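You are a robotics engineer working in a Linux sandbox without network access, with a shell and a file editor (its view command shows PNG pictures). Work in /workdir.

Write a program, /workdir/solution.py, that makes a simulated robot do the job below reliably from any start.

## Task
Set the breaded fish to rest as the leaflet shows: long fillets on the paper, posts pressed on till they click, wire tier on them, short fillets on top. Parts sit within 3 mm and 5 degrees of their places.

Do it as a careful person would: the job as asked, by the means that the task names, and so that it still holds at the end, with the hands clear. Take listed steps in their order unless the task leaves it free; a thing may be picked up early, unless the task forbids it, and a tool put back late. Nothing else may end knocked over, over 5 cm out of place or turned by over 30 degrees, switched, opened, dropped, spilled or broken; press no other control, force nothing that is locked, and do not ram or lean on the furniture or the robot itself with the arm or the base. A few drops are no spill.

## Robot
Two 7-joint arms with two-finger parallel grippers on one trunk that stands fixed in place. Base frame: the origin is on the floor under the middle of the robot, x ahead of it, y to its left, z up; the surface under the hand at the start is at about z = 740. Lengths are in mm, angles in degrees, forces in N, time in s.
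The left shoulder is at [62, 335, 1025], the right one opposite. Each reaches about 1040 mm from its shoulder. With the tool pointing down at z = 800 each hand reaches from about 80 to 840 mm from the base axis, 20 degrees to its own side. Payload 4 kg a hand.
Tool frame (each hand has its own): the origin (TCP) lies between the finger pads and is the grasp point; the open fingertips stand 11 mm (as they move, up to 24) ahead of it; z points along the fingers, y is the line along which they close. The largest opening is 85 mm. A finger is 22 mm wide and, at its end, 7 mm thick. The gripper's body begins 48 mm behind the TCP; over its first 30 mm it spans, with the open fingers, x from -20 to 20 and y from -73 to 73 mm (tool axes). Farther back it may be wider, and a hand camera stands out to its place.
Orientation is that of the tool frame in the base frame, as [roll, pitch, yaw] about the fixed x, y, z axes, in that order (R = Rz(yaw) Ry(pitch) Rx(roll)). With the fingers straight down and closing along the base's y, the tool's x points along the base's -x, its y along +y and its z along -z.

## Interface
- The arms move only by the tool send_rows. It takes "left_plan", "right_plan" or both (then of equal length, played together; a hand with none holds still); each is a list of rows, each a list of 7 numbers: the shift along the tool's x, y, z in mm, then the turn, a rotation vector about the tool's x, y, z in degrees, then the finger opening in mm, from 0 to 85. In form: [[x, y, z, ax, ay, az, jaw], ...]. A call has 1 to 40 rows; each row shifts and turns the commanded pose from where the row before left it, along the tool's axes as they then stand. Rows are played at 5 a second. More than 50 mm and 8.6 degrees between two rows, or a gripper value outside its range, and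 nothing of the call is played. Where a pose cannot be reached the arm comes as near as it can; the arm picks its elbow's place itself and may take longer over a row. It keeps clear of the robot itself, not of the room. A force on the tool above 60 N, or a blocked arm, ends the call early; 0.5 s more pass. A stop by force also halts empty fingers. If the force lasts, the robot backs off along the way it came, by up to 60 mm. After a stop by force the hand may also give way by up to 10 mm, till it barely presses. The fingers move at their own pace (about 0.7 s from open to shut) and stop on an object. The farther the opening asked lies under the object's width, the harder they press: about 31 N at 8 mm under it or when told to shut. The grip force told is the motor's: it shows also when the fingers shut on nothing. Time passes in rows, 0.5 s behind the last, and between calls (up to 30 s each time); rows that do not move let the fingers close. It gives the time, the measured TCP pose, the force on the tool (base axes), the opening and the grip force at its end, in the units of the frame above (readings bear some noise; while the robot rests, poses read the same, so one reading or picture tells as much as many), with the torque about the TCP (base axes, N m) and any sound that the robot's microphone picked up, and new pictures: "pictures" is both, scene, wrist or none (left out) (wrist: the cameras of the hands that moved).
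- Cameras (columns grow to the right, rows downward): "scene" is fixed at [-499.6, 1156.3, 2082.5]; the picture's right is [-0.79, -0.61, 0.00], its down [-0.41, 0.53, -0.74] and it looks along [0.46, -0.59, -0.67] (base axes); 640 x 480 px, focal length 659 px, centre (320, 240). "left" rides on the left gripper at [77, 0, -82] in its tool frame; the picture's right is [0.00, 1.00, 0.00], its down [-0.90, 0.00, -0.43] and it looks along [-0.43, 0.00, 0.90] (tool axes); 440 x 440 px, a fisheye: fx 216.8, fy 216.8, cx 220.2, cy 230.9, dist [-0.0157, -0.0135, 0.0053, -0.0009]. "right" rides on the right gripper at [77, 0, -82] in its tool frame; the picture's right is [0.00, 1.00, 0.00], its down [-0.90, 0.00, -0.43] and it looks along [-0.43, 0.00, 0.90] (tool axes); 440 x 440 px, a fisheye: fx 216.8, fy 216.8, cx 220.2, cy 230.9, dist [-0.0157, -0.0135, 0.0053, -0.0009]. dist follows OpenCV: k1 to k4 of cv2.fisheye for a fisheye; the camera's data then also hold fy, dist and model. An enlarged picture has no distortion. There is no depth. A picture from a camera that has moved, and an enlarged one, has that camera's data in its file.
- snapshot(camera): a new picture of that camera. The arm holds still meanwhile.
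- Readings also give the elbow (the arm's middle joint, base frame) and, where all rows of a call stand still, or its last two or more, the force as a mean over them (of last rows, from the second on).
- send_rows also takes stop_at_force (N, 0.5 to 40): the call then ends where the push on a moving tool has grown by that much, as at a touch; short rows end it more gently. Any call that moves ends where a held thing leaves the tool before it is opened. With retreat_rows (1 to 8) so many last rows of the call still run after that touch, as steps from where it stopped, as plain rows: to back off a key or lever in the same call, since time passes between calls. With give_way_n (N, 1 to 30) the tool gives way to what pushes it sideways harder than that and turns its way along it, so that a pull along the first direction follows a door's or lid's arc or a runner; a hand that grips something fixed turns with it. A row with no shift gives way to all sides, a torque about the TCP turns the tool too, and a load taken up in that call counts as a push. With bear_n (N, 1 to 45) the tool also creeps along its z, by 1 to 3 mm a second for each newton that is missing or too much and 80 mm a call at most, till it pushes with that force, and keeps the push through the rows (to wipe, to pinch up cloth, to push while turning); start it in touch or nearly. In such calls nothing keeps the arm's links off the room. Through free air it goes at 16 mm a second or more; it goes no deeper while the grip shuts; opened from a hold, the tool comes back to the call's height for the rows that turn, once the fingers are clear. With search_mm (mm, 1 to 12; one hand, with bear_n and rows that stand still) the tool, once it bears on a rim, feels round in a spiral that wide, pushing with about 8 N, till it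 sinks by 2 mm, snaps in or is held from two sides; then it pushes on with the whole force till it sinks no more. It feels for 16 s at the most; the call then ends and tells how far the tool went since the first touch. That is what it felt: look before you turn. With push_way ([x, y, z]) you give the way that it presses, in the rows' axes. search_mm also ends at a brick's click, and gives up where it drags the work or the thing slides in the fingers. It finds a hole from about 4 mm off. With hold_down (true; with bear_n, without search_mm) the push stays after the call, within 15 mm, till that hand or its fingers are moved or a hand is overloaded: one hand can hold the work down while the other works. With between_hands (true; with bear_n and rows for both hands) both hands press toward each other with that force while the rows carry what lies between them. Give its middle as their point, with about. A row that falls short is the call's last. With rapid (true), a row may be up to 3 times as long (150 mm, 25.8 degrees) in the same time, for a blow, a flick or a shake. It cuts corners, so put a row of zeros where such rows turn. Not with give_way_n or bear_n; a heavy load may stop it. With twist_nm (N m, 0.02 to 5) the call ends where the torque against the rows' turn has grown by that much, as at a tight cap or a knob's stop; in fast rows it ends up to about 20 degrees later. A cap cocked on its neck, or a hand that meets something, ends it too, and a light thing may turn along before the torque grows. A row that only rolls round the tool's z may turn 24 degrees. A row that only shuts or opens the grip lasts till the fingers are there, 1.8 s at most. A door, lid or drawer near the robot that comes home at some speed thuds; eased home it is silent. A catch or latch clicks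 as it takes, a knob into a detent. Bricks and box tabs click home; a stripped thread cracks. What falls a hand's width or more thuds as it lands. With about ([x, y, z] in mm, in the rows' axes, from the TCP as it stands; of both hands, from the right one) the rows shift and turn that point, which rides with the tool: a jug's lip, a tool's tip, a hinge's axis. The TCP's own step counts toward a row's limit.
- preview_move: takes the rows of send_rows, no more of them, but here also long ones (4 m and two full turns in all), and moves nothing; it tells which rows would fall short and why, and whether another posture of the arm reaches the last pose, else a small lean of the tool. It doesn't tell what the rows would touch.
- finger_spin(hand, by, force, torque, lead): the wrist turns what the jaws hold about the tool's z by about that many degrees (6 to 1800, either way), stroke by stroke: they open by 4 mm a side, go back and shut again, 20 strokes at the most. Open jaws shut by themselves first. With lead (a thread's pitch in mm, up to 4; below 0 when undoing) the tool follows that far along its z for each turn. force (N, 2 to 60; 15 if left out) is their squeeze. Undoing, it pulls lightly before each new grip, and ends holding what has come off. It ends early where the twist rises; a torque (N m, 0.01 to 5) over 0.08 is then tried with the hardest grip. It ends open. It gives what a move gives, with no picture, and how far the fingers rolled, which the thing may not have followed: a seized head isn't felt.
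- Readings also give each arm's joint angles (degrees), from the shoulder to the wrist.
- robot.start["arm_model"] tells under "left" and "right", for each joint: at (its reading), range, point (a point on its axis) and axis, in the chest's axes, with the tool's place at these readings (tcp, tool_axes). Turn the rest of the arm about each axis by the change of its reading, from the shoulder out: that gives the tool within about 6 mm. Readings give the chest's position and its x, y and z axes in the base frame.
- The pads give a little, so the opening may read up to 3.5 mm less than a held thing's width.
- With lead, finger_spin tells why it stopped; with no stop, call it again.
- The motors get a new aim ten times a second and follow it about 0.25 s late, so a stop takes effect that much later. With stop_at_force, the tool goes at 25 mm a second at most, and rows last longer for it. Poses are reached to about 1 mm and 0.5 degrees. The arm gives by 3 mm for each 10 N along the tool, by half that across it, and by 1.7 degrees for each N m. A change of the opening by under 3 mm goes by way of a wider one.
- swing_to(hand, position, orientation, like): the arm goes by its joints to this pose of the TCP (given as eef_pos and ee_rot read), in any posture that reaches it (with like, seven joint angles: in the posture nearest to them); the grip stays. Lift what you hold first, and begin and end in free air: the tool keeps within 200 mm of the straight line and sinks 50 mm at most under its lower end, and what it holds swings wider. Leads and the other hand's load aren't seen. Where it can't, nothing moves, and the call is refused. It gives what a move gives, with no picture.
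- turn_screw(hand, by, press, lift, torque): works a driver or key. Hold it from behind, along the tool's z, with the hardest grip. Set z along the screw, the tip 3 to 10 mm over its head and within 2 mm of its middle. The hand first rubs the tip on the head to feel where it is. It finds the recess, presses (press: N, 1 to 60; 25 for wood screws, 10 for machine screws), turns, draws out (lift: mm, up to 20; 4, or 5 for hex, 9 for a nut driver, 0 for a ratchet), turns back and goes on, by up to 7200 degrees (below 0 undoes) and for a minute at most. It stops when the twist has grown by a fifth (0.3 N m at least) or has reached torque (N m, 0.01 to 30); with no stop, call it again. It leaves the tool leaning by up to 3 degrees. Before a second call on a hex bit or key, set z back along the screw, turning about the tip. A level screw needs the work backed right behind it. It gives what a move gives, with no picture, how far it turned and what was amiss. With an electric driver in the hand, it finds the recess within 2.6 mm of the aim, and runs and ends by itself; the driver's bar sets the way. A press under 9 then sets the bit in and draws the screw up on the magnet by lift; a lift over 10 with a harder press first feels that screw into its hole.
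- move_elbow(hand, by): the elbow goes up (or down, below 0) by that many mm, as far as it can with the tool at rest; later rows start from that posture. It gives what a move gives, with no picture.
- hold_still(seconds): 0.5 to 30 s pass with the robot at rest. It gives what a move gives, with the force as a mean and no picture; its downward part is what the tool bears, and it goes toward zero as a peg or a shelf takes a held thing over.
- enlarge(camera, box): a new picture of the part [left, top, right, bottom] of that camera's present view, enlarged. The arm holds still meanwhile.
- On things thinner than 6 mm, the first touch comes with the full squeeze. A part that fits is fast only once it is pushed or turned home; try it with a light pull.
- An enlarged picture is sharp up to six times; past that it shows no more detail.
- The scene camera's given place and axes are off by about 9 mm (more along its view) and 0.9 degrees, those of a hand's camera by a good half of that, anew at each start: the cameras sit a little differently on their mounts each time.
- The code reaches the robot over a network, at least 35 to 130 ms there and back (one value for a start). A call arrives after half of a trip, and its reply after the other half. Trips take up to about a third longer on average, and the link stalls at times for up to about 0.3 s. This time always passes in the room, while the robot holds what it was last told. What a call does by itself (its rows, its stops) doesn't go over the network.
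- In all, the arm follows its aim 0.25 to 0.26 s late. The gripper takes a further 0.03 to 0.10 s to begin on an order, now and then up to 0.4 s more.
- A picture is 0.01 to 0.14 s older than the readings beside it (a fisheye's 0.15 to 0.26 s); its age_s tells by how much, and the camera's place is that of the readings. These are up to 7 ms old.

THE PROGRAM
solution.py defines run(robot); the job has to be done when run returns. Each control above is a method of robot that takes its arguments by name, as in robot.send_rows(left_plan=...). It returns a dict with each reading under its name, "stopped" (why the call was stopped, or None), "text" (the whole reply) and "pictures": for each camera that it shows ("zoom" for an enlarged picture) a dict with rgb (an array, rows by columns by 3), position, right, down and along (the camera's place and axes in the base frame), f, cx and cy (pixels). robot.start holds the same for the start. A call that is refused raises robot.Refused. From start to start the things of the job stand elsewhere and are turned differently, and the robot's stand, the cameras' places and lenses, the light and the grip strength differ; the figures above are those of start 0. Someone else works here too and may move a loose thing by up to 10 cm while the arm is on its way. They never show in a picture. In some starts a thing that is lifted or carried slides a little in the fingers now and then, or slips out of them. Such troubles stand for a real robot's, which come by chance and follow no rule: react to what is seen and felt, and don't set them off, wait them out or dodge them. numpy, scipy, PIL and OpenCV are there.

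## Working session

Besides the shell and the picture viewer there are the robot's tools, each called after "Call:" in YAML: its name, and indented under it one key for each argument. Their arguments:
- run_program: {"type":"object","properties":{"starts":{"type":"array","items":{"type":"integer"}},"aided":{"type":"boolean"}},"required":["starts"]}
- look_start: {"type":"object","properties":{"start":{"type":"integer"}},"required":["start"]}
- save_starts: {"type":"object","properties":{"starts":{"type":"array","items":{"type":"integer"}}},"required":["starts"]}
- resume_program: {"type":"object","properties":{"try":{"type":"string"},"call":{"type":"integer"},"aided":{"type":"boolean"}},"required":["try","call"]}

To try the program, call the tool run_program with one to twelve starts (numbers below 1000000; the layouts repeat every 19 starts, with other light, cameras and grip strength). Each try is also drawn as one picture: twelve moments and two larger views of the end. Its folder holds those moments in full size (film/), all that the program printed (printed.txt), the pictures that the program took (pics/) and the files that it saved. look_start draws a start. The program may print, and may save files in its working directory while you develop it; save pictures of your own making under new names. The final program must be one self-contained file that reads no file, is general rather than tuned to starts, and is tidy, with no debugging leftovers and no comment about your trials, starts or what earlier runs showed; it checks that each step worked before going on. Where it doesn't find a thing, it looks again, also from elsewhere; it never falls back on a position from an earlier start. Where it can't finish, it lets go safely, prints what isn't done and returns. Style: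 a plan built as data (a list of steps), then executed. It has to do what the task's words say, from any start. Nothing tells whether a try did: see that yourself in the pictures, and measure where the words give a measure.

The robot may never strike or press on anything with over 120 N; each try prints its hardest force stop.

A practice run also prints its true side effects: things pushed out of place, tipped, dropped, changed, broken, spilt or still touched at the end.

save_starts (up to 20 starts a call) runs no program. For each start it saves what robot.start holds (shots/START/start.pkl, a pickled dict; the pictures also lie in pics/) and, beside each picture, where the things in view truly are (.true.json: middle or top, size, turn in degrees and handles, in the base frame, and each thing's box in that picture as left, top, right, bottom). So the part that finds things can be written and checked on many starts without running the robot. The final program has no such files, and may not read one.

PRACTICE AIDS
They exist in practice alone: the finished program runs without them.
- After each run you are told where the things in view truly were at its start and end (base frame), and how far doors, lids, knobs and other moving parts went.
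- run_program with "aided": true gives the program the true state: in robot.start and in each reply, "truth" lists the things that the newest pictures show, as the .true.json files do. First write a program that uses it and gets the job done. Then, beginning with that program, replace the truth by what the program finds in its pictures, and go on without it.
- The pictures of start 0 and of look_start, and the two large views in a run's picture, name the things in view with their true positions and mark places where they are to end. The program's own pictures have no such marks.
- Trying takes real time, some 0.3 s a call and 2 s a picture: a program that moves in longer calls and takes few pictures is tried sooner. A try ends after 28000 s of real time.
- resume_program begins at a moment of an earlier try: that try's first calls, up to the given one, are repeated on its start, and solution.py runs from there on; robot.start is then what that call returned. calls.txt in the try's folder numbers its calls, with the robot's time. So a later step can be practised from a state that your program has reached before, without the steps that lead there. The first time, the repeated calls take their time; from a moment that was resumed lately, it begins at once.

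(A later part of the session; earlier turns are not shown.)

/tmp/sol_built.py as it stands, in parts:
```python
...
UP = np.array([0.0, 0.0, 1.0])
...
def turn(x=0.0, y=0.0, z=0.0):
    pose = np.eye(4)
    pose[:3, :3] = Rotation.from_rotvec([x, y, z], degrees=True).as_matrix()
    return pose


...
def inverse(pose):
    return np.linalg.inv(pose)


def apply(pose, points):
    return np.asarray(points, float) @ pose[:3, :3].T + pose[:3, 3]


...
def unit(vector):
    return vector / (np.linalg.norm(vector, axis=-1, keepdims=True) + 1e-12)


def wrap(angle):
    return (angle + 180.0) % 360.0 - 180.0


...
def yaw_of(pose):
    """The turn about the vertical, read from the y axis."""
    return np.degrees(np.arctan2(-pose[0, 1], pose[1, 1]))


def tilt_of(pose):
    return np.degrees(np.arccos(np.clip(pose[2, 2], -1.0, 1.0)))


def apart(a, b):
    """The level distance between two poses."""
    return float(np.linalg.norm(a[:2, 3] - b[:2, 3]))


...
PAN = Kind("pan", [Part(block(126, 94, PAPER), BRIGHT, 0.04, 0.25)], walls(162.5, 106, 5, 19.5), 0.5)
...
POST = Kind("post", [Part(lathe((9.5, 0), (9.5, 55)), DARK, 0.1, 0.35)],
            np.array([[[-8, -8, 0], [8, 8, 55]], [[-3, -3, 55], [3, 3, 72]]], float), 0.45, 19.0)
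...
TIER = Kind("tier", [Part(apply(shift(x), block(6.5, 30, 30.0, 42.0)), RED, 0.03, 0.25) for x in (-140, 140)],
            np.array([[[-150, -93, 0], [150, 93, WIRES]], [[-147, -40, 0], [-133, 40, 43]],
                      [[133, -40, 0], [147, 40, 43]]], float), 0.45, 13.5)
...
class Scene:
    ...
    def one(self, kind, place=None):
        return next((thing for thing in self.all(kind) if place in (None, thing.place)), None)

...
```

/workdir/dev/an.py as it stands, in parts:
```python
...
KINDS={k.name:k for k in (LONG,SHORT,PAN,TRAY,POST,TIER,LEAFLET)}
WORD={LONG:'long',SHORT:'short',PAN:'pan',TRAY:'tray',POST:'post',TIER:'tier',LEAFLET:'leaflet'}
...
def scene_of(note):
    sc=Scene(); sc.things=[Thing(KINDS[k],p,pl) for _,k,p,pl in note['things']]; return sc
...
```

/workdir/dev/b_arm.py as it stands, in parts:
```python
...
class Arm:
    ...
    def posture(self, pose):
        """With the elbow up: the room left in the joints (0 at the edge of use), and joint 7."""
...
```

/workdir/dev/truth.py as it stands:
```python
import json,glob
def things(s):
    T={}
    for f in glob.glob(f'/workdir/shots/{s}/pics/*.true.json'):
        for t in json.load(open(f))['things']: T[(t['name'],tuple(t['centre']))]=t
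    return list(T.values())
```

Call:
run_program:
  starts: [51]
  aided: true

```text
start 51: the program ran to its end; ended at 744 s after 430 calls; force stops 0; side effects: none; picture: runs/011_start51/film.png
truly, at the start (base frame, mm): lined resting pan middle [458.0, 140.0, 750.0], turned -180.0 degrees; upper wire tier middle [577.0, 554.0, 769.0], turned 146.0 degrees; long breaded fillet middle [576.0, -148.0, 762.0], turned -87.0 degrees; long breaded fillet middle [615.0, -36.0, 750.0], turned -100.0 degrees; long breaded fillet middle [576.0, -284.0, 762.0], turned -92.0 degrees; long breaded fillet middle [568.0, -352.0, 762.0], turned 93.0 degrees; short breaded fillet middle [429.0, -148.0, 762.0], turned -87.0 degrees; short breaded fillet middle [421.0, -216.0, 762.0], turned 88.0 degrees; short breaded fillet middle [429.0, -284.0, 762.0], turned -92.0 degrees; short breaded fillet middle [410.0, -359.0, 762.0], turned -125.0 degrees; rack post middle [535.0, 288.0, 776.0], turned -126.0 degrees; rack post middle [663.0, 225.0, 776.0], turned -175.0 degrees; rack post middle [376.0, 358.0, 784.0], turned 1.0 degrees; rack post middle [655.0, 287.0, 776.0], turned -53.0 degrees; black dredging tray middle [510.0, -250.0, 756.0], turned -90.0 degrees; white drying board middle [526.0, 459.0, 750.0], turned -89.0 degrees
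truly, at the end (base frame, mm): lined resting pan middle [459.0, 138.0, 750.0], turned -179.0 degrees; upper wire tier middle [577.0, 554.0, 769.0], turned 146.0 degrees; long breaded fillet middle [488.0, 141.0, 757.0], turned -180.0 degrees; long breaded fillet middle [369.0, 137.0, 757.0], turned -180.0 degrees; long breaded fillet middle [550.0, 139.0, 757.0], turned -179.0 degrees; long breaded fillet middle [429.0, 138.0, 757.0], turned 180.0 degrees; short breaded fillet middle [429.0, -148.0, 762.0], turned -87.0 degrees; short breaded fillet middle [421.0, -216.0, 762.0], turned 88.0 degrees; short breaded fillet middle [429.0, -284.0, 762.0], turned -92.0 degrees; short breaded fillet middle [410.0, -359.0, 762.0], turned -125.0 degrees; rack post middle [318.0, 220.0, 783.0], turned -141.0 degrees; rack post middle [600.0, 57.0, 783.0], turned 170.0 degrees; rack post middle [320.0, 54.0, 783.0], turned -43.0 degrees; rack post middle [598.0, 223.0, 783.0], turned -52.0 degrees; white drying board middle [526.0, 459.0, 750.0], turned -89.0 degrees; black dredging tray middle [510.0, -250.0, 756.0], turned -90.0 degrees
lay long fillet 2 on the paper: a long fillet is not where it was
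press post 4 on till it clicks: the hands cannot get at a post
press post 4 on till it clicks: the hands cannot get at a post
press post 4 on till it clicks: the hands cannot get at a post
press post 4 on till it clicks: the left arm fell short of its goal
press post 4 on till it clicks: the left arm fell short of its goal
press post 4 on till it clicks: the left arm fell short of its goal
press post 4 on till it clicks: the left arm fell short of its goal
Not done: press post 4 on till it clicks; set the wire tier on the posts; lay short fillet 1 on the tier; lay short fillet 2 on the tier; lay short fillet 3 on the tier; lay short fillet 4 on the tier
calls 431 pics 128 t 743.8 cpu 61
```

```bash
cd /workdir/dev; cat > show.py <<'E'
from an import *
def truth_at(g,c,kind,pose):
    for i in range(c,max(c-3,-1),-1):
        T=[t for t in g.L[i][2].get('truth') or [] if WORD[kind] in t['name']]
        if T:
            mid=apply(pose,[0,0,{POST:36,TIER:21.5}.get(kind,10.5)]); t=min(T,key=lambda t:np.linalg.norm(mid-t['centre']))
            d=(mid-t['centre']); d=d if kind is POST else turn(z=-yaw_of(pose))[:3,:3]@d
            return f"err {d.round(1)} "+('' if kind is POST else f"{wrap(yaw_of(pose)-t['yaw']):.1f}")+(f" tilt {t['tilt']}/{tilt_of(pose):.0f}" if t['tilt'] or tilt_of(pose)>1 else '')
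    return 'no truth'
def show(g,lo=0,hi=1e9,only=None):
    for n in sorted(g.notes,key=lambda n:n['calls'][1]):
        c=n['calls'][1]; nm=n['name']
        if not lo<=c<=hi or nm in('admit','find_large','approach') or only and nm not in only: continue
        s=''
        if nm=='choose' and not isinstance(n['out'],str):
            m,t=n['out']; s=f"{t[1]} at {t[2][:3,3].round()} {m[1]} jaw {m[3]} lean {tilt_of(m[2]@turn(y=180)):.0f} cost {m[5]:.1f} {'' if m[6] else 'NOT FINAL'}"
        elif nm=='watch':
            a=n['args'][0]; k=KINDS[a[1]]; c2=[t for t in n['things'] if t[1]==a[1]]
            if isinstance(n['out'],str): s=n['out']
            else:
                t=min(c2,key=lambda t:apart(t[2],a[2])); s=f"{a[1]} moved {(inverse(a[2])@t[2])[:3,3].round(1)} {wrap(yaw_of(t[2])-yaw_of(a[2])):.1f} "+truth_at(g,c,k,t[2])
        elif nm=='see_load' and n['held']:
            side,k,load=n['held']; tool=[v for v in g.views if v.call<=c and v.arm.side==side][-1].tool; s=f"{k} load {load[:3,3].round(1)} "+truth_at(g,c,KINDS[k],tool@load)
        elif nm in('check_pan','calibrate_camera'):
            s=truth_at(g,c,PAN,scene_of(n).one(PAN).pose)+f" calls {n['calls']}"
        elif nm=='take_stock': s=str([(t[1][:2],*t[2][:2,3].round().astype(int).tolist()) for t in n['things']])
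        else: s=f"{[a for a in n['args'] if isinstance(a,(str,int))]} -> {n['out'] if isinstance(n['out'],(str,bool,np.bool_,float)) else ''}"
        print(c,f"t{g.L[c][2].get('time',0):.0f}" if 'time' in g.L[c][2] else '',nm,s)
def calls(g,lo,hi):
    for i in range(lo,hi+1):
        n,k,r,tag=g.L[i]
        if n=='snapshot': print(i,'snapshot',k['camera']); continue
        for s in ('left','right'):
            if s+'_plan' in k or k.get('hand')==s:
                extra=[l[:230] for l in r['text'].split('\n') if not re.match(r'(left|right)[_ ]|time|chest|truth',l)]
                print(i,n[:4],s[0],len(k.get(s+'_plan',[])),{a:b for a,b in k.items() if 'plan' not in a and a!='push_way'},r[s+'_eef_pos'],r[s+'_ee_rot'],'F',r[s+'_ft_force'],'w',r[s+'_grip_width'],*extra)
if __name__=='__main__':
    g=load(sys.argv[1]); a=[int(x) for x in sys.argv[3:]]
    (calls if sys.argv[2:3]==['calls'] else show)(g,*a)
E
python3 show.py 011_start51 notes 0 400
```

```text
2 t14 get_ready [] -> True
23  find_fixtures [] -> True
34  calibrate ['right', 5] -> True
34  calibrate_camera err [-0.4  0.1  0.5] -0.0 calls (23, 34)
45  calibrate ['left', 9] -> True
45  calibrate_camera err [-0.5  0.1  0.5] 0.3 calls (34, 45)
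45  take_stock [('pa', 458, 140), ('tr', 510, -249), ('le', 762, 108), ('ti', 577, 554), ('lo', 577, -283), ('lo', 570, -352), ('lo', 577, -148), ('lo', 616, -37), ('sh', 423, -216), ('sh', 411, -359), ('sh', 430, -147), ('sh', 429, -282), ('po', 377, 358), ('po', 664, 225), ('po', 535, 288), ('po', 655, 287)]
45  find_parts [] -> True
45  choose long fillet at [ 577. -283.  752.] right jaw 58.0 lean 0 cost 0.0 
48  watch long fillet moved [0.3 0.1 0. ] -0.7 err [-0.3  0.6  0.5] 0.4
50  watch long fillet moved [ 0.1 -0.2  0. ] 0.3 err [-0.2  0.4  0.5] 0.8
57 t129 take [] -> True
59  see_load long fillet load [ 3.4  0.6 24.7] err [ 0.8  1.1 -0.4] -0.1
59  check_pan err [-0.5  0.1  0.5] 0.3 calls (59, 59)
61  see_load long fillet load [ 3.4  0.5 24.7] err [0.6 1.  0.1] 0.3
69 t148 let_go [0] -> 
71  watch long fillet moved [-0.1 -0.1  0. ] 0.1 err [ 0.2  0.5 -0.5] 0.4
71  lay_fillet ['long fillet', 0] -> False
71  choose long fillet at [549. 143. 746.] right jaw 58.0 lean 0 cost 0.0 
73  watch long fillet moved [ 0.1 -1.   0. ] -0.0 err [ 0.2 -0.6 -0.5] 0.4
75  watch long fillet moved [ 0.3 -0.2  0. ] 0.2 err [ 0.5 -0.8 -0.5] 0.6
82 t168 take [] -> True
84  see_load long fillet load [-3.6 -0.3 24.6] err [ 0.9 -0.9 -0.7] 0.2
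84  check_pan err [-0.5  0.1  0.5] 0.3 calls (84, 84)
86  see_load long fillet load [-3.6 -0.4 24.6] err [ 0.2 -0.5 -0.8] 0.6
94 t183 let_go [0] -> 
96  watch long fillet moved [0.4 0.3 0. ] -0.1 err [ 0.8 -0.7 -0.5] 0.6
96  lay_fillet ['long fillet', 0] -> True
96  choose long fillet at [ 570. -352.  752.] right jaw 58.0 lean 0 cost 0.0 
98  watch long fillet moved [0.8 1.6 0. ] -0.1 err [ 0.7 -0.6  0.5] 1.0
100  watch raised Lost('a long fillet is not where it was')
100  take [] -> raised Lost('a long fillet is not where it was')
100  lay_fillet ['long fillet', 1] -> raised Lost('a long fillet is not where it was')
102 t195 recover [] -> 
124  take_stock [('pa', 458, 140), ('tr', 510, -249), ('le', 762, 108), ('lo', 549, 140), ('ti', 578, 554), ('lo', 577, -148), ('sh', 423, -216), ('lo', 546, -260), ('lo', 617, -37), ('sh', 430, -148), ('sh', 411, -358), ('sh', 429, -283), ('po', 377, 358), ('po', 664, 225), ('po', 535, 288), ('po', 656, 287)]
124  find_parts [] -> True
124  choose long fillet at [ 577. -148.  752.] right jaw 58.0 lean 0 cost 0.0 
128  watch long fillet moved [-0.5 -2.   0. ] 0.2 err [-0.2 -0.5  0.5] 1.1
130  watch long fillet moved [ 0.1 -0.2  0. ] -0.4 err [-0.1 -0.7  0.5] 0.8
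136 t259 take [] -> True
138  see_load long fillet load [ 2.7  0.3 25.2] err [-0.3  0.8  0.5] -0.0 tilt 1/0
138  check_pan err [-0.5  0.1  0.5] 0.3 calls (138, 138)
140  see_load long fillet load [ 2.7  0.5 25.2] err [ 0.8  0.7 -0.3] 0.7
148 t277 let_go [1] -> 
150  watch long fillet moved [0.1 0.3 0. ] 0.1 err [ 0.1  0.3 -0.5] 0.2
150  lay_fillet ['long fillet', 1] -> True
150  choose long fillet at [ 546. -260.  752.] right jaw 58.0 lean 0 cost 0.0 
152  watch long fillet moved [0.9 0.5 0. ] -0.2 err [ 0.8 -1.   0.5] 1.1
154  watch long fillet moved [ 0.1 -0.   0. ] -0.3 err [ 0.9 -1.   0.5] 0.8
161 t296 take [] -> True
163  see_load long fillet load [-1.3  0.  24.7] err [ 0.1 -1.1 -0.2] 0.3
163  check_pan err [-0.5  0.1  0.5] 0.3 calls (163, 163)
165  see_load long fillet load [-1.7 -0.6 24.7] err [ 0.9 -0.7 -0.5] 0.6
173 t314 let_go [2] -> 
175  watch long fillet moved [0.1 0.  0. ] -0.2 err [ 0.6 -1.2 -0.5] 0.9
175  lay_fillet ['long fillet', 2] -> True
175  choose long fillet at [617. -37. 740.] right jaw 58.0 lean 0 cost 0.0 
177  watch long fillet moved [-0.3 -1.7  0. ] 0.6 err [0.2 0.  0.5] 0.6
179  watch long fillet moved [-0.1  0.3  0. ] 0.0 err [0.1 0.3 0.5] 0.6
186 t332 take [] -> True
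188  see_load long fillet load [-0.5 -0.5 24.2] err [ 0.1 -0.7 -0.3] 0.3
188  check_pan err [-0.5  0.1  0.5] 0.3 calls (188, 188)
190  see_load long fillet load [-0.5 -0.5 24.2] err [ 0.8 -1.2  0.1] 0.8
198 t350 let_go [3] -> 
200  watch long fillet moved [0.3 0.1 0. ] -0.1 err [ 1.3 -0.4 -0.5] 0.3
200  lay_fillet ['long fillet', 3] -> True
200  make_room [] -> True
200  choose post at [664. 225. 740.] left jaw 48.0 lean 0 cost 1.8 
205  watch post moved [-0.3 -0.2  0. ] 0.0 err [ 0.3  0.2 -0.2] 
207  watch post moved [-0.3 -0.   0. ] 0.0 err [-0.   0.1 -0.2] 
212 t373 take [] -> True
214  see_load post load [ 0.5  0.1 48. ] err [ 0.2 -0.4 -0. ] 
214  check_pan err [-0.5  0.1  0.5] 0.3 calls (214, 214)
216  see_load post load [ 0.5  0.1 48. ] err [-0.4  0.5 -0.1] 
225 t397 let_go [0] -> 
227  watch post moved [ 0.6 -1.   0. ] 0.0 err [ 0.3 -0.3  0. ] 
227  press_post [0] -> True
227  choose post at [656. 287. 743.] left jaw 48.0 lean 0 cost 0.9 
229  watch post moved [ 0.7 -1.1  0. ] 0.0 err [ 1.2 -0.8  3. ] 
231  watch post moved [-0.1 -0.2  0. ] 0.0 err [ 1.1 -0.9  3. ] 
235 t411 take [] -> True
237  see_load post load [ 3.2  1.4 49.1] err [ 2.6 -2.9  3.5] 
237  check_pan err [0.5 0.1 0.5] 0.3 calls (237, 237)
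239  see_load post load [ 3.2  1.4 49.1] err [ 2.9 -3.7  3.6] 
245 t430 let_go [1] -> 
247  watch post moved [ 0.7 -0.6  0. ] 0.0 err [0.7 0.2 0. ] 
247  press_post [1] -> True
247  choose post at [377. 358. 749.] left jaw 48.0 lean 0 cost 3.1 
249  watch post moved [-0.3 -0.1  0. ] 0.0 err [0.5 0.3 0.9] 
251  watch post moved [0.3 0.  0. ] 0.0 err [0.8 0.3 0.9] 
258 t447 take [] -> True
260  see_load post load [-0.2  1.1 46.7] err [-0.5 -1.1  1.2] 
260  check_pan err [0.5 0.1 0.5] 0.3 calls (260, 260)
262  see_load post load [-0.2  1.1 46.7] err [-0.9 -0.5  0.6] 
270 t471 let_go [2] -> 
272  watch post moved [ 0.8 -1.   0. ] 0.0 err [-0.2 -1.2  0. ] 
272  press_post [2] -> True
272  choose post at [535. 288. 739.] left jaw 48.0 lean 0 cost 2.3 
274  watch post moved [-0.3 -0.6  0. ] 0.0 err [-0.1 -0.5 -0.6] 
276  watch post moved [-0.3  0.2  0. ] 0.0 err [-0.5 -0.4 -0.6] 
283 t490 take [] -> True
285  see_load post load [-0.4 -0.2 48.8] err [-0.3  0.5 -0.1] 
285  check_pan err [ 0.5 -0.9  0.5] 0.3 calls (285, 285)
287  see_load post load [-0.4 -0.2 48.8] err [-0.8  0.7 -0.8] 
292 t512 let_go [3] -> 
294  watch post moved [-51.1  53.6  10.6] 75.0 err [-19.3  95.9 -12. ]  tilt 0/68
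294  press_post [3] -> False
294  choose ['post', 3] -> raised Lost('the hands cannot get at a post')
294  press_post [3] -> raised Lost('the hands cannot get at a post')
294  recover [] -> 
317  take_stock [('pa', 458, 140), ('tr', 510, -249), ('le', 763, 108), ('lo', 549, 140), ('lo', 488, 141), ('lo', 428, 140), ('lo', 368, 139), ('po', 599, 57), ('po', 599, 223), ('po', 319, 55), ('po', 282, 287), ('ti', 578, 554), ('sh', 422, -217), ('sh', 411, -359), ('sh', 430, -147), ('sh', 429, -283)]
317  find_parts [] -> True
317  choose ['post', 3] -> raised Lost('the hands cannot get at a post')
317  press_post [3] -> raised Lost('the hands cannot get at a post')
317  recover [] -> 
339  take_stock [('pa', 458, 140), ('tr', 510, -249), ('le', 762, 108), ('lo', 549, 140), ('lo', 488, 141), ('lo', 428, 140), ('lo', 368, 139), ('po', 599, 57), ('po', 599, 223), ('po', 319, 55), ('po', 282, 287), ('ti', 578, 554), ('sh', 422, -216), ('sh', 410, -359), ('sh', 430, -147), ('sh', 430, -283)]
339  find_parts [] -> True
339  choose ['post', 3] -> raised Lost('the hands cannot get at a post')
339  press_post [3] -> raised Lost('the hands cannot get at a post')
339  recover [] -> 
360 t634 find_parts [] -> raised Trouble('the left arm fell short of its goal')
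360 t634 recover [] -> 
384 t670 find_parts [] -> raised Trouble('the left arm fell short of its goal')
384 t670 recover [] -> 
```

```bash
cd /workdir/dev; python3 show.py 011_start51 calls 57 70; python3 show.py 011_start51 calls 213 226; python3 show.py 011_start51 calls 238 246;  python3 show.py 011_start51 calls 262 270; python3 show.py 011_start51 calls 286 293; python3 show.py 011_start51 calls 353 361
```

```text
57 send r 7 {} [574.4, -283.5, 802.0] [179.9, -0.1, -1.0] F [0.2, 0.2, -0.8] w 38.5
58 send r 25 {} [546.8, 145.4, 867.8] [179.9, -0.3, -89.4] F [0.5, 0.1, -0.2] w 38.5
59 snapshot right
60 send r 7 {} [545.9, 144.5, 784.3] [179.8, -0.3, -88.9] F [-0.1, -0.4, -0.5] w 38.5
61 snapshot right
62 send r 3 {} [545.9, 144.4, 784.3] [179.8, -0.3, -88.9] F [-0.6, 0.2, -0.9] w 38.5
63 send r 2 {} [548.7, 144.3, 784.4] [179.7, 0.2, -88.9] F [-0.7, 1.3, -0.9] w 38.5
64 send r 2 {} [549.4, 143.4, 784.8] [179.9, -0.3, -88.9] F [-1.0, 1.4, 0.0] w 38.5
65 send r 2 {} [549.5, 143.4, 784.9] [179.9, -0.3, -88.9] F [0.3, -0.1, 0.0] w 38.5
66 send r 2 {} [549.6, 144.5, 784.4] [179.7, 0.1, -88.9] F [0.5, -0.4, -0.3] w 38.5
67 send r 6 {'stop_at_force': 3.0} [549.3, 145.8, 771.2] [179.7, 0.2, -88.9] F [0.2, 0.4, 0.3] w 38.5 stopped in row 6 (right hand): the force on the tool changed by as much as was asked; the commanded pose now lies on the row's line, as far along as the tool got
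68 send r 1 {} [549.8, 145.0, 771.6] [179.7, 0.2, -88.9] F [0.3, -0.3, 0.7] w 46.5
69 send r 8 {} [548.5, 144.6, 820.9] [179.7, 0.2, -88.9] F [0.5, -1.0, -0.4] w 46.5
70 send r 3 {} [548.3, 144.5, 847.0] [179.7, 0.2, -88.9] F [0.4, -0.6, -0.3] w 85.3
213 send l 17 {} [595.1, 57.1, 890.0] [180.0, 0.2, -59.5] F [0.4, 0.1, -0.3] w 18.6
214 snapshot left
215 send l 7 {} [595.5, 57.0, 817.9] [180.0, 0.2, -59.5] F [0.4, 0.0, 0.8] w 18.6
216 snapshot left
217 send l 3 {} [595.6, 57.0, 818.0] [180.0, 0.2, -59.5] F [-0.2, -0.8, -0.1] w 18.6
218 send l 2 {} [597.5, 58.7, 817.9] [180.0, 0.2, -60.0] F [-0.6, 0.7, 0.7] w 18.6
219 send l 2 {} [598.6, 59.3, 819.4] [180.0, -0.3, -60.0] F [-0.4, 0.0, -0.5] w 18.6
220 send l 2 {} [599.3, 58.6, 819.5] [180.0, 0.2, -60.0] F [0.0, -0.4, 0.3] w 18.6
221 send l 2 {} [599.2, 57.8, 819.2] [180.0, 0.2, -60.0] F [0.0, -0.2, -0.1] w 18.6
222 send l 8 {'stop_at_force': 4.0} [599.1, 57.8, 795.4] [179.9, -0.2, -59.5] F [-0.3, 0.3, -0.1] w 18.6 stopped in row 8 (left hand): the force on the tool changed by as much as was asked; the commanded pose now lies on the row's line, as far along as the tool got
223 send l 5 {'bear_n': 18.0, 'search_mm': 4.0} [599.0, 57.9, 794.2] [-180.0, 0.3, -59.6] F [0.2, 0.1, -0.6] w 18.6 the left tool went since the first touch: [0.0, 0.1, -1.0] heard: snap stopped in row 5 (left hand): it sank and bears again, or is held from two sides; the commanded pose is now the measured one
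224 send l 1 {} [599.0, 57.9, 794.2] [-180.0, 0.3, -59.6] F [0.6, 0.3, -0.4] w 39.7
225 send l 8 {} [601.1, 59.0, 843.1] [-180.0, 0.3, -59.6] F [1.2, -0.6, -1.0] w 39.7
226 send l 3 {} [600.4, 58.5, 867.8] [-180.0, 0.3, -59.6] F [0.8, 0.5, 0.0] w 39.7
238 send l 7 {} [594.9, 226.1, 819.7] [-180.0, 0.0, -29.5] F [-0.2, -0.4, 0.5] w 18.9
239 snapshot left
240 send l 3 {} [595.0, 226.1, 819.8] [-180.0, 0.0, -29.5] F [-0.2, -0.9, 0.6] w 18.9
241 send l 2 {} [596.3, 226.7, 819.9] [-180.0, 0.0, -29.5] F [0.0, 0.1, -1.1] w 18.9
242 send l 8 {'stop_at_force': 4.0} [596.3, 226.7, 811.6] [-180.0, 0.0, -29.5] F [-0.4, 1.2, 0.2] w 18.9 stopped in row 5 (left hand): the force on the tool changed by as much as was asked; the commanded pose now lies on the row's line, as far along as the tool got
243 send l 5 {'bear_n': 18.0, 'search_mm': 4.0} [598.6, 223.1, 798.5] [-179.8, -0.1, -29.9] F [0.8, 0.9, 0.4] w 18.9 the left tool went since the first touch: [2.4, -3.7, -12.9] heard: snap stopped in row 5 (left hand): it sank and bears again, or is held from two sides; the commanded pose is now the measured one
244 send l 1 {} [598.5, 223.1, 798.4] [-179.8, -0.1, -29.9] F [0.4, -0.1, 0.0] w 39.5
245 send l 8 {} [598.8, 223.7, 848.8] [-179.8, -0.1, -29.9] F [0.5, 0.2, 0.1] w 39.5
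246 send l 3 {} [598.5, 224.8, 874.7] [-179.8, -0.1, -29.9] F [-0.2, 0.1, -0.9] w 39.5
262 snapshot left
263 send l 3 {} [319.0, 55.5, 816.4] [-179.3, 0.2, -59.7] F [-0.4, -0.1, 0.4] w 18.6
264 send l 2 {} [320.1, 55.8, 817.5] [-179.8, 0.2, -59.7] F [0.5, 0.0, 0.1] w 18.6
265 send l 2 {} [320.6, 57.2, 818.4] [-179.8, 0.2, -59.7] F [0.6, 0.2, 0.8] w 18.6
266 send l 2 {} [320.0, 56.1, 817.2] [-179.9, 0.2, -59.7] F [0.0, 0.0, -1.0] w 18.6
267 send l 8 {'stop_at_force': 4.0} [319.8, 55.8, 795.5] [179.9, 0.0, -59.8] F [-0.2, -1.1, 0.3] w 18.6 stopped in row 8 (left hand): the force on the tool changed by as much as was asked; the commanded pose now lies on the row's line, as far along as the tool got
268 send l 5 {'bear_n': 18.0, 'search_mm': 4.0} [319.2, 54.9, 794.1] [-179.4, 0.3, -59.6] F [0.5, -0.3, 2.3] w 18.6 the left tool went since the first touch: [-0.6, -0.7, -1.0] heard: snap stopped in row 5 (left hand): it sank and bears again, or is held from two sides; the commanded pose is now the measured one
269 send l 1 {} [319.1, 54.9, 794.0] [-179.4, 0.3, -59.7] F [0.7, 0.4, -0.5] w 39.7
270 send l 8 {} [320.3, 53.9, 843.8] [-179.4, 0.3, -59.7] F [0.7, -0.3, 0.0] w 39.7
286 send l 7 {} [318.7, 221.3, 820.0] [-180.0, 0.3, -14.7] F [-0.1, 0.0, -0.1] w 18.9
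287 snapshot left
288 send l 3 {} [318.7, 221.3, 820.1] [-180.0, 0.3, -14.7] F [-0.7, 0.7, 1.3] w 18.9
289 send l 8 {'stop_at_force': 4.0} [318.6, 221.6, 796.1] [-179.7, 0.1, -14.8] F [-1.0, -0.2, 1.3] w 18.9 stopped in row 8 (left hand): the force on the tool changed by as much as was asked; the commanded pose now lies on the row's line, as far along as the tool got
290 send l 5 {'bear_n': 18.0, 'search_mm': 4.0} [317.3, 218.8, 794.5] [-178.5, -0.1, -14.7] F [-0.4, 1.0, -0.7] w 18.9 the left tool went since the first touch: [-1.4, -3.0, -1.3] heard: snap stopped in row 5 (left hand): it sank and bears again, or is held from two sides; the commanded pose is now the measured one
291 send l 1 {} [317.3, 218.5, 794.5] [-178.1, -0.2, -14.7] F [-0.9, 0.3, 0.2] w 39.5
292 send l 8 {} [316.9, 218.6, 844.1] [-178.1, -0.2, -14.7] F [0.9, 0.4, -0.2] w 39.5
293 send l 3 {} [317.3, 217.8, 868.6] [-178.1, -0.3, -14.7] F [0.1, 0.3, 0.6] w 39.5
353 snapshot left
354 send l 11 {} [579.4, 562.3, 997.3] [179.8, -15.0, 0.0] F [0.2, -0.2, 0.0] w 85.0
355 snapshot left
356 send l 11 {} [580.4, 301.0, 1000.1] [179.8, -15.0, 0.0] F [-0.7, -0.3, 0.3] w 85.0
357 snapshot left
358 send l 11 {} [582.5, 47.3, 1001.4] [179.6, -15.0, 0.1] F [-0.7, -0.2, 0.1] w 85.0
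359 send l 3 {} [582.3, 47.6, 1001.7] [179.8, -15.1, 0.0] F [0.2, -0.1, -0.1] w 85.0
360 send l 3 {} [582.2, 47.2, 1001.0] [179.3, -15.2, 0.7] F [0.3, -0.2, 0.6] w 85.0
361 send l 17 {} [281.7, 465.1, 1001.5] [-179.8, -0.1, -0.2] F [1.2, -1.0, 0.4] w 85.0
```

```bash
cd /workdir/dev; python3 show.py 011_start51 calls 1 23 | grep -v snap;  python3 show.py 011_start51 calls 304 316 | grep -v snap; cat > t_b.py <<'E'
from an import *
g=load('011_start51')
for i in (356,358,359,360): print(np.array(g.L[i][1]['left_plan'])[[0,1,-3]],g.L[i][2]['left_joint angles'],g.L[i][2]['left_elbow'],g.L[i][2]['right_eef_pos'])
print(g.L[359][2]['text'][-500:])
E
python3 t_b.py
```

```text
1 send r 29 {} [279.5, -466.2, 1000.0] [179.9, 0.1, 0.1] F [-1.2, -0.5, -0.1] w 85.3
2 send l 29 {} [280.1, 465.7, 999.2] [-179.9, 0.0, 0.0] F [0.6, -0.6, 0.0] w 85.2
3 send r 7 {} [339.7, -464.2, 1000.2] [179.9, 0.1, 0.1] F [0.0, -0.6, -0.2] w 85.3
5 send r 11 {} [579.4, -465.7, 999.6] [179.9, -15.0, 0.1] F [-0.3, -0.1, -0.3] w 85.3
7 send r 11 {} [580.4, -218.8, 998.6] [-180.0, -15.0, 0.1] F [1.1, -0.4, -0.6] w 85.3
9 send r 11 {} [339.5, -219.6, 1001.6] [180.0, -0.2, -0.1] F [0.3, -0.2, 0.2] w 85.3
11 send r 11 {} [280.9, -465.1, 999.6] [180.0, -0.2, -0.1] F [1.0, 0.3, 0.3] w 85.3
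12 send l 8 {} [340.7, 563.0, 1000.1] [180.0, 0.0, 0.0] F [-1.1, 1.0, 1.0] w 85.2
14 send l 11 {} [579.6, 558.6, 1000.4] [-179.9, -14.7, 0.1] F [-0.4, 0.1, 0.0] w 85.2
16 send l 11 {} [580.2, 300.2, 1002.6] [-179.9, -15.1, 0.0] F [0.6, 1.1, 0.1] w 85.2
18 send l 11 {} [581.5, 40.0, 1002.1] [-179.9, -15.1, 0.0] F [-0.2, 0.7, -0.9] w 85.2
20 send l 11 {} [339.5, 43.0, 999.5] [179.9, -0.1, 0.3] F [-0.2, 0.8, 0.4] w 85.2
22 send l 11 {} [340.5, 300.0, 999.4] [180.0, 0.1, 0.1] F [0.1, -0.8, -0.2] w 85.2
304 send r 11 {} [280.2, -465.3, 1001.1] [179.8, -0.1, 0.0] F [0.5, -0.4, -0.3] w 85.0
305 send l 8 {} [339.7, 559.1, 1004.2] [-179.5, 0.0, 0.0] F [0.5, -0.6, 0.4] w 85.0
306 send l 3 {} [339.6, 559.2, 999.9] [-180.0, -0.2, 0.0] F [-0.5, -0.3, 0.1] w 85.0
308 send l 11 {} [578.8, 560.6, 1000.4] [179.9, -15.0, 0.2] F [0.1, 0.0, 0.4] w 85.0
310 send l 11 {} [580.1, 300.1, 997.9] [179.9, -15.0, 0.2] F [0.0, 0.2, -0.2] w 85.0
312 send l 11 {} [580.2, 36.7, 1000.4] [179.9, -15.0, 0.2] F [-0.5, -0.9, -0.4] w 85.0
314 send l 11 {} [341.8, 38.7, 998.1] [179.9, -0.4, 0.1] F [-0.7, 0.0, 0.6] w 85.0
316 send l 11 {} [342.3, 299.3, 998.2] [-180.0, -0.2, 0.0] F [-0.1, -0.2, -1.0] w 85.0
[[-0.   18.57  0.   -0.    0.    0.   85.  ]
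 [-0.   37.14  0.   -0.    0.    0.   85.  ]
 [-0.    0.    0.   -0.    0.    0.   85.  ]] [137.9, -37.1, 107.2, 92.9, 45.6, 65.3, -38.8] [253.9, 483.6, 1364.2] [278.0, -465.5, 1000.0]
[[-0.   18.57  0.   -0.    0.    0.   85.  ]
 [-0.   37.14  0.   -0.    0.    0.   85.  ]
 [-0.    0.    0.   -0.    0.    0.   85.  ]] [175.4, -58.4, 89.5, 75.2, 73.6, 93.1, -71.5] [413.9, 349.7, 1250.1] [278.0, -465.6, 1000.0]
[[-2.79  7.29  0.75  0.37 -0.    0.1  85.  ]
 [-0.    0.    0.   -0.    0.   -0.   85.  ]
 [-2.79  7.29  0.75  0.37 -0.    0.1  85.  ]] [175.4, -57.5, 90.9, 75.3, 72.5, 92.2, -71.3] [412.3, 346.2, 1254.6] [277.9, -465.6, 1000.0]
[[-2.66  7.6   1.07  0.2  -0.1  -0.   85.  ]
 [-0.    0.    0.   -0.    0.   -0.   85.  ]
 [-2.66  7.6   1.07  0.2  -0.1  -0.   85.  ]] [175.1, -57.5, 90.8, 75.8, 72.5, 91.7, -72.1] [413.6, 348.5, 1255.5] [278.0, -465.6, 1000.0]
shoulder); short by 8.0 mm and 0.0 degrees)
right_eef_pos: [277.9, -465.6, 1000.0]
right_ee_rot: [179.8, 0.0, 0.0]
right_ft_force: [0.4, -0.5, -0.2]
right_wrist_torque: [-0.05, 0.03, -0.01]
right_grip_width: 85.0
right_finger_force: 0.1
right_joint angles: [107.9, 6.1, 148.2, 120.2, -3.3, 64.9, 41.9]
right_elbow: [61.8, -278.3, 1443.7]
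left joints allow a turn about the tool's z of: [240.0, -100.0]
chest position: [0.0, 0.2, 1024.8]
chest axes: [[1.0, 0.0, 0.0], [0.0, 1.0, 0.0], [0.0, 0.0, 1.0]]
```

```bash
cd /workdir/dev; cat > t_j.py <<'E'
from an import *
g=load(sys.argv[1]); side=sys.argv[2]; a=g.arms[side]; last=None
for i,(n,k,r,tag) in enumerate(g.L):
    if side+'_eef_pos' in r:
        p=np.array(r[side+'_eef_pos'])
        if last is None or np.linalg.norm(p-last)>100:
            last=p; a.readings.update(r); P=a.pose; span=P[:3,3]-a.hand*P[:3,2]-a.shoulder; e=np.array(r[side+'_elbow'])-a.shoulder; u=unit(span); ac=unit(np.cross(UP,u)); 
            print(i,p.round(),f'yaw {yaw_of(P):.0f} j',np.round(r[side+'_joint angles']),f'bear {np.degrees(np.arctan2(span[1],span[0])):.0f} swivel {np.degrees(np.arctan2(e@ac,e@np.cross(u,ac))):.0f} roll {a.posture(P)[1]:.0f}')
E
python3 t_j.py 011_start51 left; python3 t_j.py 011_start51 right | head -45
```

```text
0 [ 509.  189. 1036.] yaw 0 j [-12.  31. -50.  78.  23.  82. 143.] bear -18 swivel 28 roll 162
2 [280. 466. 999.] yaw 180 j [-44.  -3. -11. 119.  -1.  64.  33.] bear 30 swivel -1 roll 30
12 [ 341.  563. 1000.] yaw -180 j [-49.  11. -11. 103.   2.  66.  38.] bear 39 swivel 2 roll 39
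14 [ 580.  559. 1000.] yaw -180 j [-35.  29. -12.  80.  -0.  59.  25.] bear 27 swivel 8 roll 30
16 [ 580.  300. 1003.] yaw -180 j [ -6.  22. -15.  91.   9.  54. -11.] bear -5 swivel 6 roll -5
18 [ 582.   40. 1002.] yaw -180 j [ 26.  33. -12.  72.  17.  64. -42.] bear -34 swivel 8 roll -37
20 [ 340.   43. 1000.] yaw -180 j [ 32.  16. -18.  97.   6.  67. -51.] bear -46 swivel 6 roll -47
22 [340. 300. 999.] yaw -180 j [  4.   0.  -2. 116.   0.  64.  -6.] bear -7 swivel -0 roll -7
24 [280. 464. 999.] yaw -180 j [-13.  -4.  18. 120.   2.  64.  30.] bear 30 swivel 2 roll 30
36 [483. 186. 936.] yaw -116 j [ 23.  25.   6.  96.  -3.  60. -80.] bear -19 swivel -2 roll -83
44 [342. 111. 939.] yaw 14 j [  3.  18. -57. 119.  38.  53.  84.] bear -50 swivel 18 roll 103
46 [ 280.  465. 1002.] yaw -180 j [-52.  -3. -20. 118.  -1.  65.  33.] bear 30 swivel -1 roll 30
113 [ 339.  560. 1000.] yaw -180 j [-53.  11. -16. 104.   3.  66.  36.] bear 39 swivel 4 roll 38
115 [ 579.  560. 1002.] yaw -180 j [-39.  29. -19.  80.   4.  59.  22.] bear 27 swivel 11 roll 30
117 [ 580.  301. 1000.] yaw -180 j [ -9.  22. -18.  91.  11.  54. -13.] bear -5 swivel 7 roll -6
119 [ 581.   41. 1001.] yaw -180 j [ 24.  33. -17.  72.  20.  65. -44.] bear -34 swivel 11 roll -37
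121 [ 342.   39. 1001.] yaw -180 j [ 29.  18. -23.  96.   7.  68. -54.] bear -46 swivel 10 roll -47
123 [ 342.  300. 1000.] yaw -180 j [ -1.   0.  -7. 116.   0.  64.  -6.] bear -7 swivel 0 roll -8
125 [280. 466. 999.] yaw -180 j [-17.  -4.  14. 120.   1.  64.  30.] bear 30 swivel 2 roll 30
203 [668. 229. 909.] yaw 135 j [ 7. 48. -5. 57.  4. 74. 33.] bear -10 swivel 5 roll 35
210 [663. 226. 787.] yaw 135 j [ 7. 56. -5. 67.  5. 58. 32.] bear -10 swivel 5 roll 35
213 [595.  57. 890.] yaw 121 j [23. 48. -9. 64.  7. 70. 28.] bear -27 swivel 8 roll 32
228 [656. 287. 910.] yaw 150 j [ 3. 46. -2. 63.  2. 71. 25.] bear -5 swivel 3 roll 25
233 [656. 286. 792.] yaw 150 j [ 3. 53. -2. 71.  2. 56. 24.] bear -5 swivel 3 roll 25
236 [599. 225. 894.] yaw 150 j [ 9. 40. -3. 78.  2. 63. 17.] bear -12 swivel 2 roll 18
248 [376. 357. 910.] yaw 165 j [ -5.  12.   1. 122.  -0.  46.  21.] bear 4 swivel 1 roll 19
256 [378. 359. 796.] yaw 165 j [ -5.  28.   1. 129.  -0.  23.  21.] bear 4 swivel 1 roll 19
259 [317.  55. 888.] yaw 120 j [ 34.  22. -18. 113.  10.  46.   2.] bear -48 swivel 9 roll 11
273 [537. 285. 910.] yaw -180 j [ 6. 30.  1. 92. -0. 57. -5.] bear -6 swivel 0 roll -6
281 [535. 287. 788.] yaw -180 j [ 6. 41.  1. 99. -1. 40. -4.] bear -6 swivel 0 roll -6
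284 [318. 222. 891.] yaw 165 j [ 17.  11.  -6. 129.   2.  41. -10.] bear -24 swivel 2 roll -9
295 [ 280.  465. 1002.] yaw -180 j [ -7.  -5.  22. 120.   2.  65.  28.] bear 30 swivel 2 roll 29
305 [ 340.  559. 1004.] yaw 180 j [-15.  10.  29. 105.  -5.  66.  45.] bear 38 swivel -6 roll 38
308 [ 579.  561. 1000.] yaw -180 j [-13.  29.  24.  81. -22.  62.  42.] bear 27 swivel -12 roll 30
310 [580. 300. 998.] yaw -180 j [ 21.  22.  24.  92. -11.  53.   6.] bear -5 swivel -10 roll -5
312 [ 580.   37. 1000.] yaw -180 j [ 47.  33.  24.  73.  -7.  63. -26.] bear -34 swivel -13 roll -38
314 [342.  39. 998.] yaw -180 j [ 61.  16.  19.  98.  -5.  67. -40.] bear -47 swivel -6 roll -47
316 [342. 299. 998.] yaw -180 j [ 38.  -1.  32. 117.   1.  64.  -6.] bear -7 swivel 1 roll -7
318 [ 282.  465. 1000.] yaw -180 j [ 28.  -8.  54. 120.   7.  65.  22.] bear 30 swivel 10 roll 30
328 [342. 559. 998.] yaw -180 j [ 10.  16.  63. 106. -16.  68.  58.] bear 38 swivel -19 roll 38
330 [582. 559. 999.] yaw -180 j [  2.  34.  51.  81. -39.  68.  54.] bear 27 swivel -30 roll 30
332 [578. 301. 998.] yaw -180 j [ 41.  27.  57.  94. -30.  58.  22.] bear -4 swivel -28 roll -5
334 [580.  39. 999.] yaw -180 j [ 63.  40.  56.  75. -30.  67.  -9.] bear -34 swivel -36 roll -37
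336 [ 342.   41. 1000.] yaw -180 j [ 90.  23.  62.  99. -21.  72. -22.] bear -46 swivel -25 roll -46
338 [339. 300. 999.] yaw -180 j [ 86.  -8.  74. 118.   9.  65. -16.] bear -7 swivel 10 roll -7
340 [281. 466. 998.] yaw -180 j [ 65. -30.  68. 120.  29.  74.  -9.] bear 31 swivel 41 roll 31
352 [338. 562. 999.] yaw -180 j [ 80. -36.  89. 106.  37.  78.  -0.] bear 39 swivel 46 roll 39
354 [579. 562. 997.] yaw 180 j [112. -47. 104.  82.  47.  71.  -7.] bear 27 swivel 52 roll 31
356 [ 580.  301. 1000.] yaw 180 j [138. -37. 107.  93.  46.  65. -39.] bear -4 swivel 40 roll -5
358 [ 582.   47. 1001.] yaw 180 j [175. -58.  90.  75.  74.  93. -72.] bear -33 swivel 72 roll -36
361 [ 282.  465. 1002.] yaw 180 j [ 90. -58.  53. 120.  44. 100. -45.] bear 30 swivel 87 roll 30
374 [ 343.  562. 1005.] yaw 180 j [ 88. -57.  68. 104.  53.  99. -22.] bear 39 swivel 79 roll 39
377 [579. 559. 997.] yaw -180 j [113. -62.  81.  82.  68.  88. -20.] bear 27 swivel 80 roll 30
379 [579. 301. 994.] yaw -180 j [136. -54.  85.  94.  65.  83. -53.] bear -4 swivel 68 roll -5
382 [ 577.   47. 1002.] yaw 180 j [175. -57.  91.  76.  72.  92. -72.] bear -33 swivel 70 roll -37
385 [283. 464. 994.] yaw -180 j [ 91. -60.  53. 121.  45. 101. -47.] bear 30 swivel 89 roll 30
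398 [ 340.  560. 1003.] yaw -180 j [ 88. -58.  67. 105.  53. 100. -23.] bear 39 swivel 82 roll 39
400 [ 579.  560. 1004.] yaw 180 j [113. -62.  79.  82.  69.  89. -20.] bear 27 swivel 82 roll 30
403 [ 576.  300. 1000.] yaw 180 j [136. -54.  83.  94.  66.  84. -54.] bear -5 swivel 69 roll -5
405 [ 577.   46. 1002.] yaw 180 j [176. -57.  92.  76.  72.  92. -72.] bear -33 swivel 70 roll -37
408 [278. 464. 998.] yaw -180 j [ 90. -60.  52. 121.  44. 101. -47.] bear 31 swivel 89 roll 30
420 [338. 560. 997.] yaw -180 j [ 88. -59.  67. 106.  53. 100. -24.] bear 39 swivel 83 roll 39
422 [579. 560. 997.] yaw -180 j [113. -63.  79.  82.  69.  89. -20.] bear 27 swivel 82 roll 30
424 [580. 298. 999.] yaw -180 j [137. -54.  84.  93.  66.  84. -54.] bear -5 swivel 69 roll -6
426 [ 583.   48. 1001.] yaw -179 j [175. -55.  95.  75.  69.  89. -70.] bear -33 swivel 65 roll -37
430 [280. 465. 999.] yaw 180 j [ 90. -59.  53. 120.  44. 101. -46.] bear 30 swivel 88 roll 31
0 [ 520. -159. 1012.] yaw -0 j [ -3.  32. -39.  78.  20.  78. 144.] bear 21 swivel -23 roll 159
1 [ 280. -466. 1000.] yaw -180 j [-33.  -3.  -1. 119.   0.  65.  32.] bear -31 swivel 0 roll 31
5 [ 579. -466. 1000.] yaw -180 j [-23.  24.  -8.  88.  -1.  55.  16.] bear -16 swivel -5 roll 19
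7 [ 580. -219.  999.] yaw -180 j [  8.  23.  -8.  89.   9.  54. -20.] bear 15 swivel -4 roll -17
9 [ 340. -220. 1002.] yaw 180 j [ 10.   2. -12. 113.   1.  65. -22.] bear 23 swivel -1 roll -23
11 [ 281. -465. 1000.] yaw 180 j [-13.  -4.  18. 120.   1.  64.  30.] bear -31 swivel -1 roll 31
25 [458.  22. 938.] yaw 90 j [  33.   30.   -2.   90.  -14.   53. -116.] bear 35 swivel -1 roll -116
27 [491. 128. 938.] yaw 160 j [ 45.  48. -10.  54.  12.  77. -74.] bear 49 swivel -10 roll -70
35 [ 280. -463.  999.] yaw -180 j [-37.  -4.  -5. 119.  -0.  64.  32.] bear -30 swivel 0 roll 31
47 [ 573. -283.  886.] yaw 179 j [ -5.  38. -16.  86.  11.  58. -15.] bear 6 swivel -11 roll -6
55 [ 574. -283.  776.] yaw 179 j [ -3.  47. -13.  91.  14.  44. -17.] bear 6 swivel -10 roll -7
58 [547. 145. 868.] yaw 91 j [  46.   62.    7.   37.   -6.   82. -131.] bear 45 swivel 5 roll -134
97 [ 570. -351.  889.] yaw -176 j [-4. 36. -2. 86.  2. 58.  5.] bear -2 swivel -2 roll 6
103 [ 335. -462. 1000.] yaw -180 j [-23.   3.   3. 113.  -0.  64.  26.] bear -25 swivel -0 roll 25
106 [ 582. -464. 1002.] yaw 180 j [-17.  23.   1.  87.  -6.  55.  20.] bear -16 swivel -0 roll 18
108 [ 583. -222. 1001.] yaw 180 j [ 14.  23.  -0.  88.   4.  54. -16.] bear 14 swivel -0 roll -17
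110 [ 343. -221. 1000.] yaw 180 j [ 17.   3.  -4. 113.   1.  64. -22.] bear 22 swivel -1 roll -22
112 [ 282. -466. 1001.] yaw 180 j [ -6.  -4.  24. 119.   2.  64.  29.] bear -30 swivel -2 roll 30
126 [ 580. -148.  892.] yaw -176 j [ 22.  40.   6.  77.  -4.  63. -12.] bear 20 swivel 3 roll -16
134 [ 574. -149.  777.] yaw -176 j [ 22.  49.   5.  85.  -5.  47. -12.] bear 20 swivel 2 roll -16
137 [486. 139. 866.] yaw 90 j [  59.   54.   28.   57.  -23.   73. -125.] bear 48 swivel 21 roll -138
151 [ 548. -260.  888.] yaw -164 j [10. 34.  2. 90. -1. 56.  9.] bear 9 swivel 1 roll 7
159 [ 547. -259.  776.] yaw -164 j [ 9. 44.  1. 97. -2. 39. 10.] bear 9 swivel 0 roll 8
162 [430. 139. 867.] yaw -89 j [ 44.  49. -16.  67.  13.  66.  31.] bear 52 swivel -14 roll 39
176 [614. -36. 887.] yaw -10 j [ 14.  56. -35.  55.  29.  77. 127.] bear 28 swivel -31 roll 142
184 [614. -38. 764.] yaw -10 j [ 14.  63. -32.  62.  32.  62. 124.] bear 28 swivel -30 roll 142
187 [366. 139. 867.] yaw -89 j [ 48.  44. -16.  76.  13.  61.  24.] bear 57 swivel -13 roll 33
201 [ 277. -463. 1004.] yaw -180 j [ -5.  -6.  25. 120.   3.  65.  28.] bear -30 swivel -3 roll 30
298 [ 581. -463. 1002.] yaw 180 j [ -4.  23.  19.  88. -15.  56.  27.] bear -16 swivel 8 roll 18
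300 [ 578. -220. 1000.] yaw 180 j [28. 23. 20. 90. -5. 54. -8.] bear 15 swivel 9 roll -17
302 [ 341. -220. 1001.] yaw 180 j [ 36.   2.  15. 113.  -0.  65. -21.] bear 23 swivel 0 roll -23
304 [ 280. -465. 1001.] yaw 180 j [ 18.  -7.  45. 120.   6.  65.  25.] bear -30 swivel -6 roll 30
321 [ 580. -465. 1002.] yaw -180 j [  9.  26.  40.  88. -27.  60.  37.] bear -17 swivel 19 roll 19
323 [ 583. -221. 1000.] yaw 180 j [ 42.  26.  43.  89. -20.  57.   4.] bear 14 swivel 21 roll -17
325 [ 340. -219. 1001.] yaw -180 j [ 60.   2.  40. 114.  -1.  65. -20.] bear 23 swivel 2 roll -23
327 [ 280. -466.  998.] yaw -180 j [ 51. -18.  68. 121.  18.  67.   8.] bear -31 swivel -23 roll 30
343 [ 583. -466. 1002.] yaw 180 j [124. -34. 119.  88.  33.  61.  -9.] bear -16 swivel -33 roll 19
346 [ 578. -220.  996.] yaw 180 j [157. -30. 126.  91.  36.  60. -40.] bear 15 swivel -26 roll -17
349 [ 340. -219. 1000.] yaw 180 j [127.  -3. 106. 115.   3.  64. -23.] bear 23 swivel -1 roll -23
351 [ 278. -466. 1000.] yaw -180 j [108.   6. 148. 120.  -3.  65.  42.] bear -31 swivel 9 roll 31
364 [ 577. -462. 1001.] yaw 180 j [135. -26. 142.  89.  15.  55.   5.] bear -16 swivel -16 roll 19
367 [ 581. -224. 1001.] yaw -180 j [160. -28. 133.  90.  30.  58. -34.] bear 14 swivel -20 roll -16
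369 [ 344. -224. 1002.] yaw -180 j [142.  -2. 123. 114.   2.  65. -19.] bear 22 swivel 1 roll -21
372 [ 278. -463.  996.] yaw 180 j [112.   5. 151. 121.  -3.  64.  40.] bear -30 swivel 9 roll 30
389 [ 578. -466. 1004.] yaw -180 j [135. -26. 142.  89.  16.  56.   5.] bear -17 swivel -16 roll 19
```

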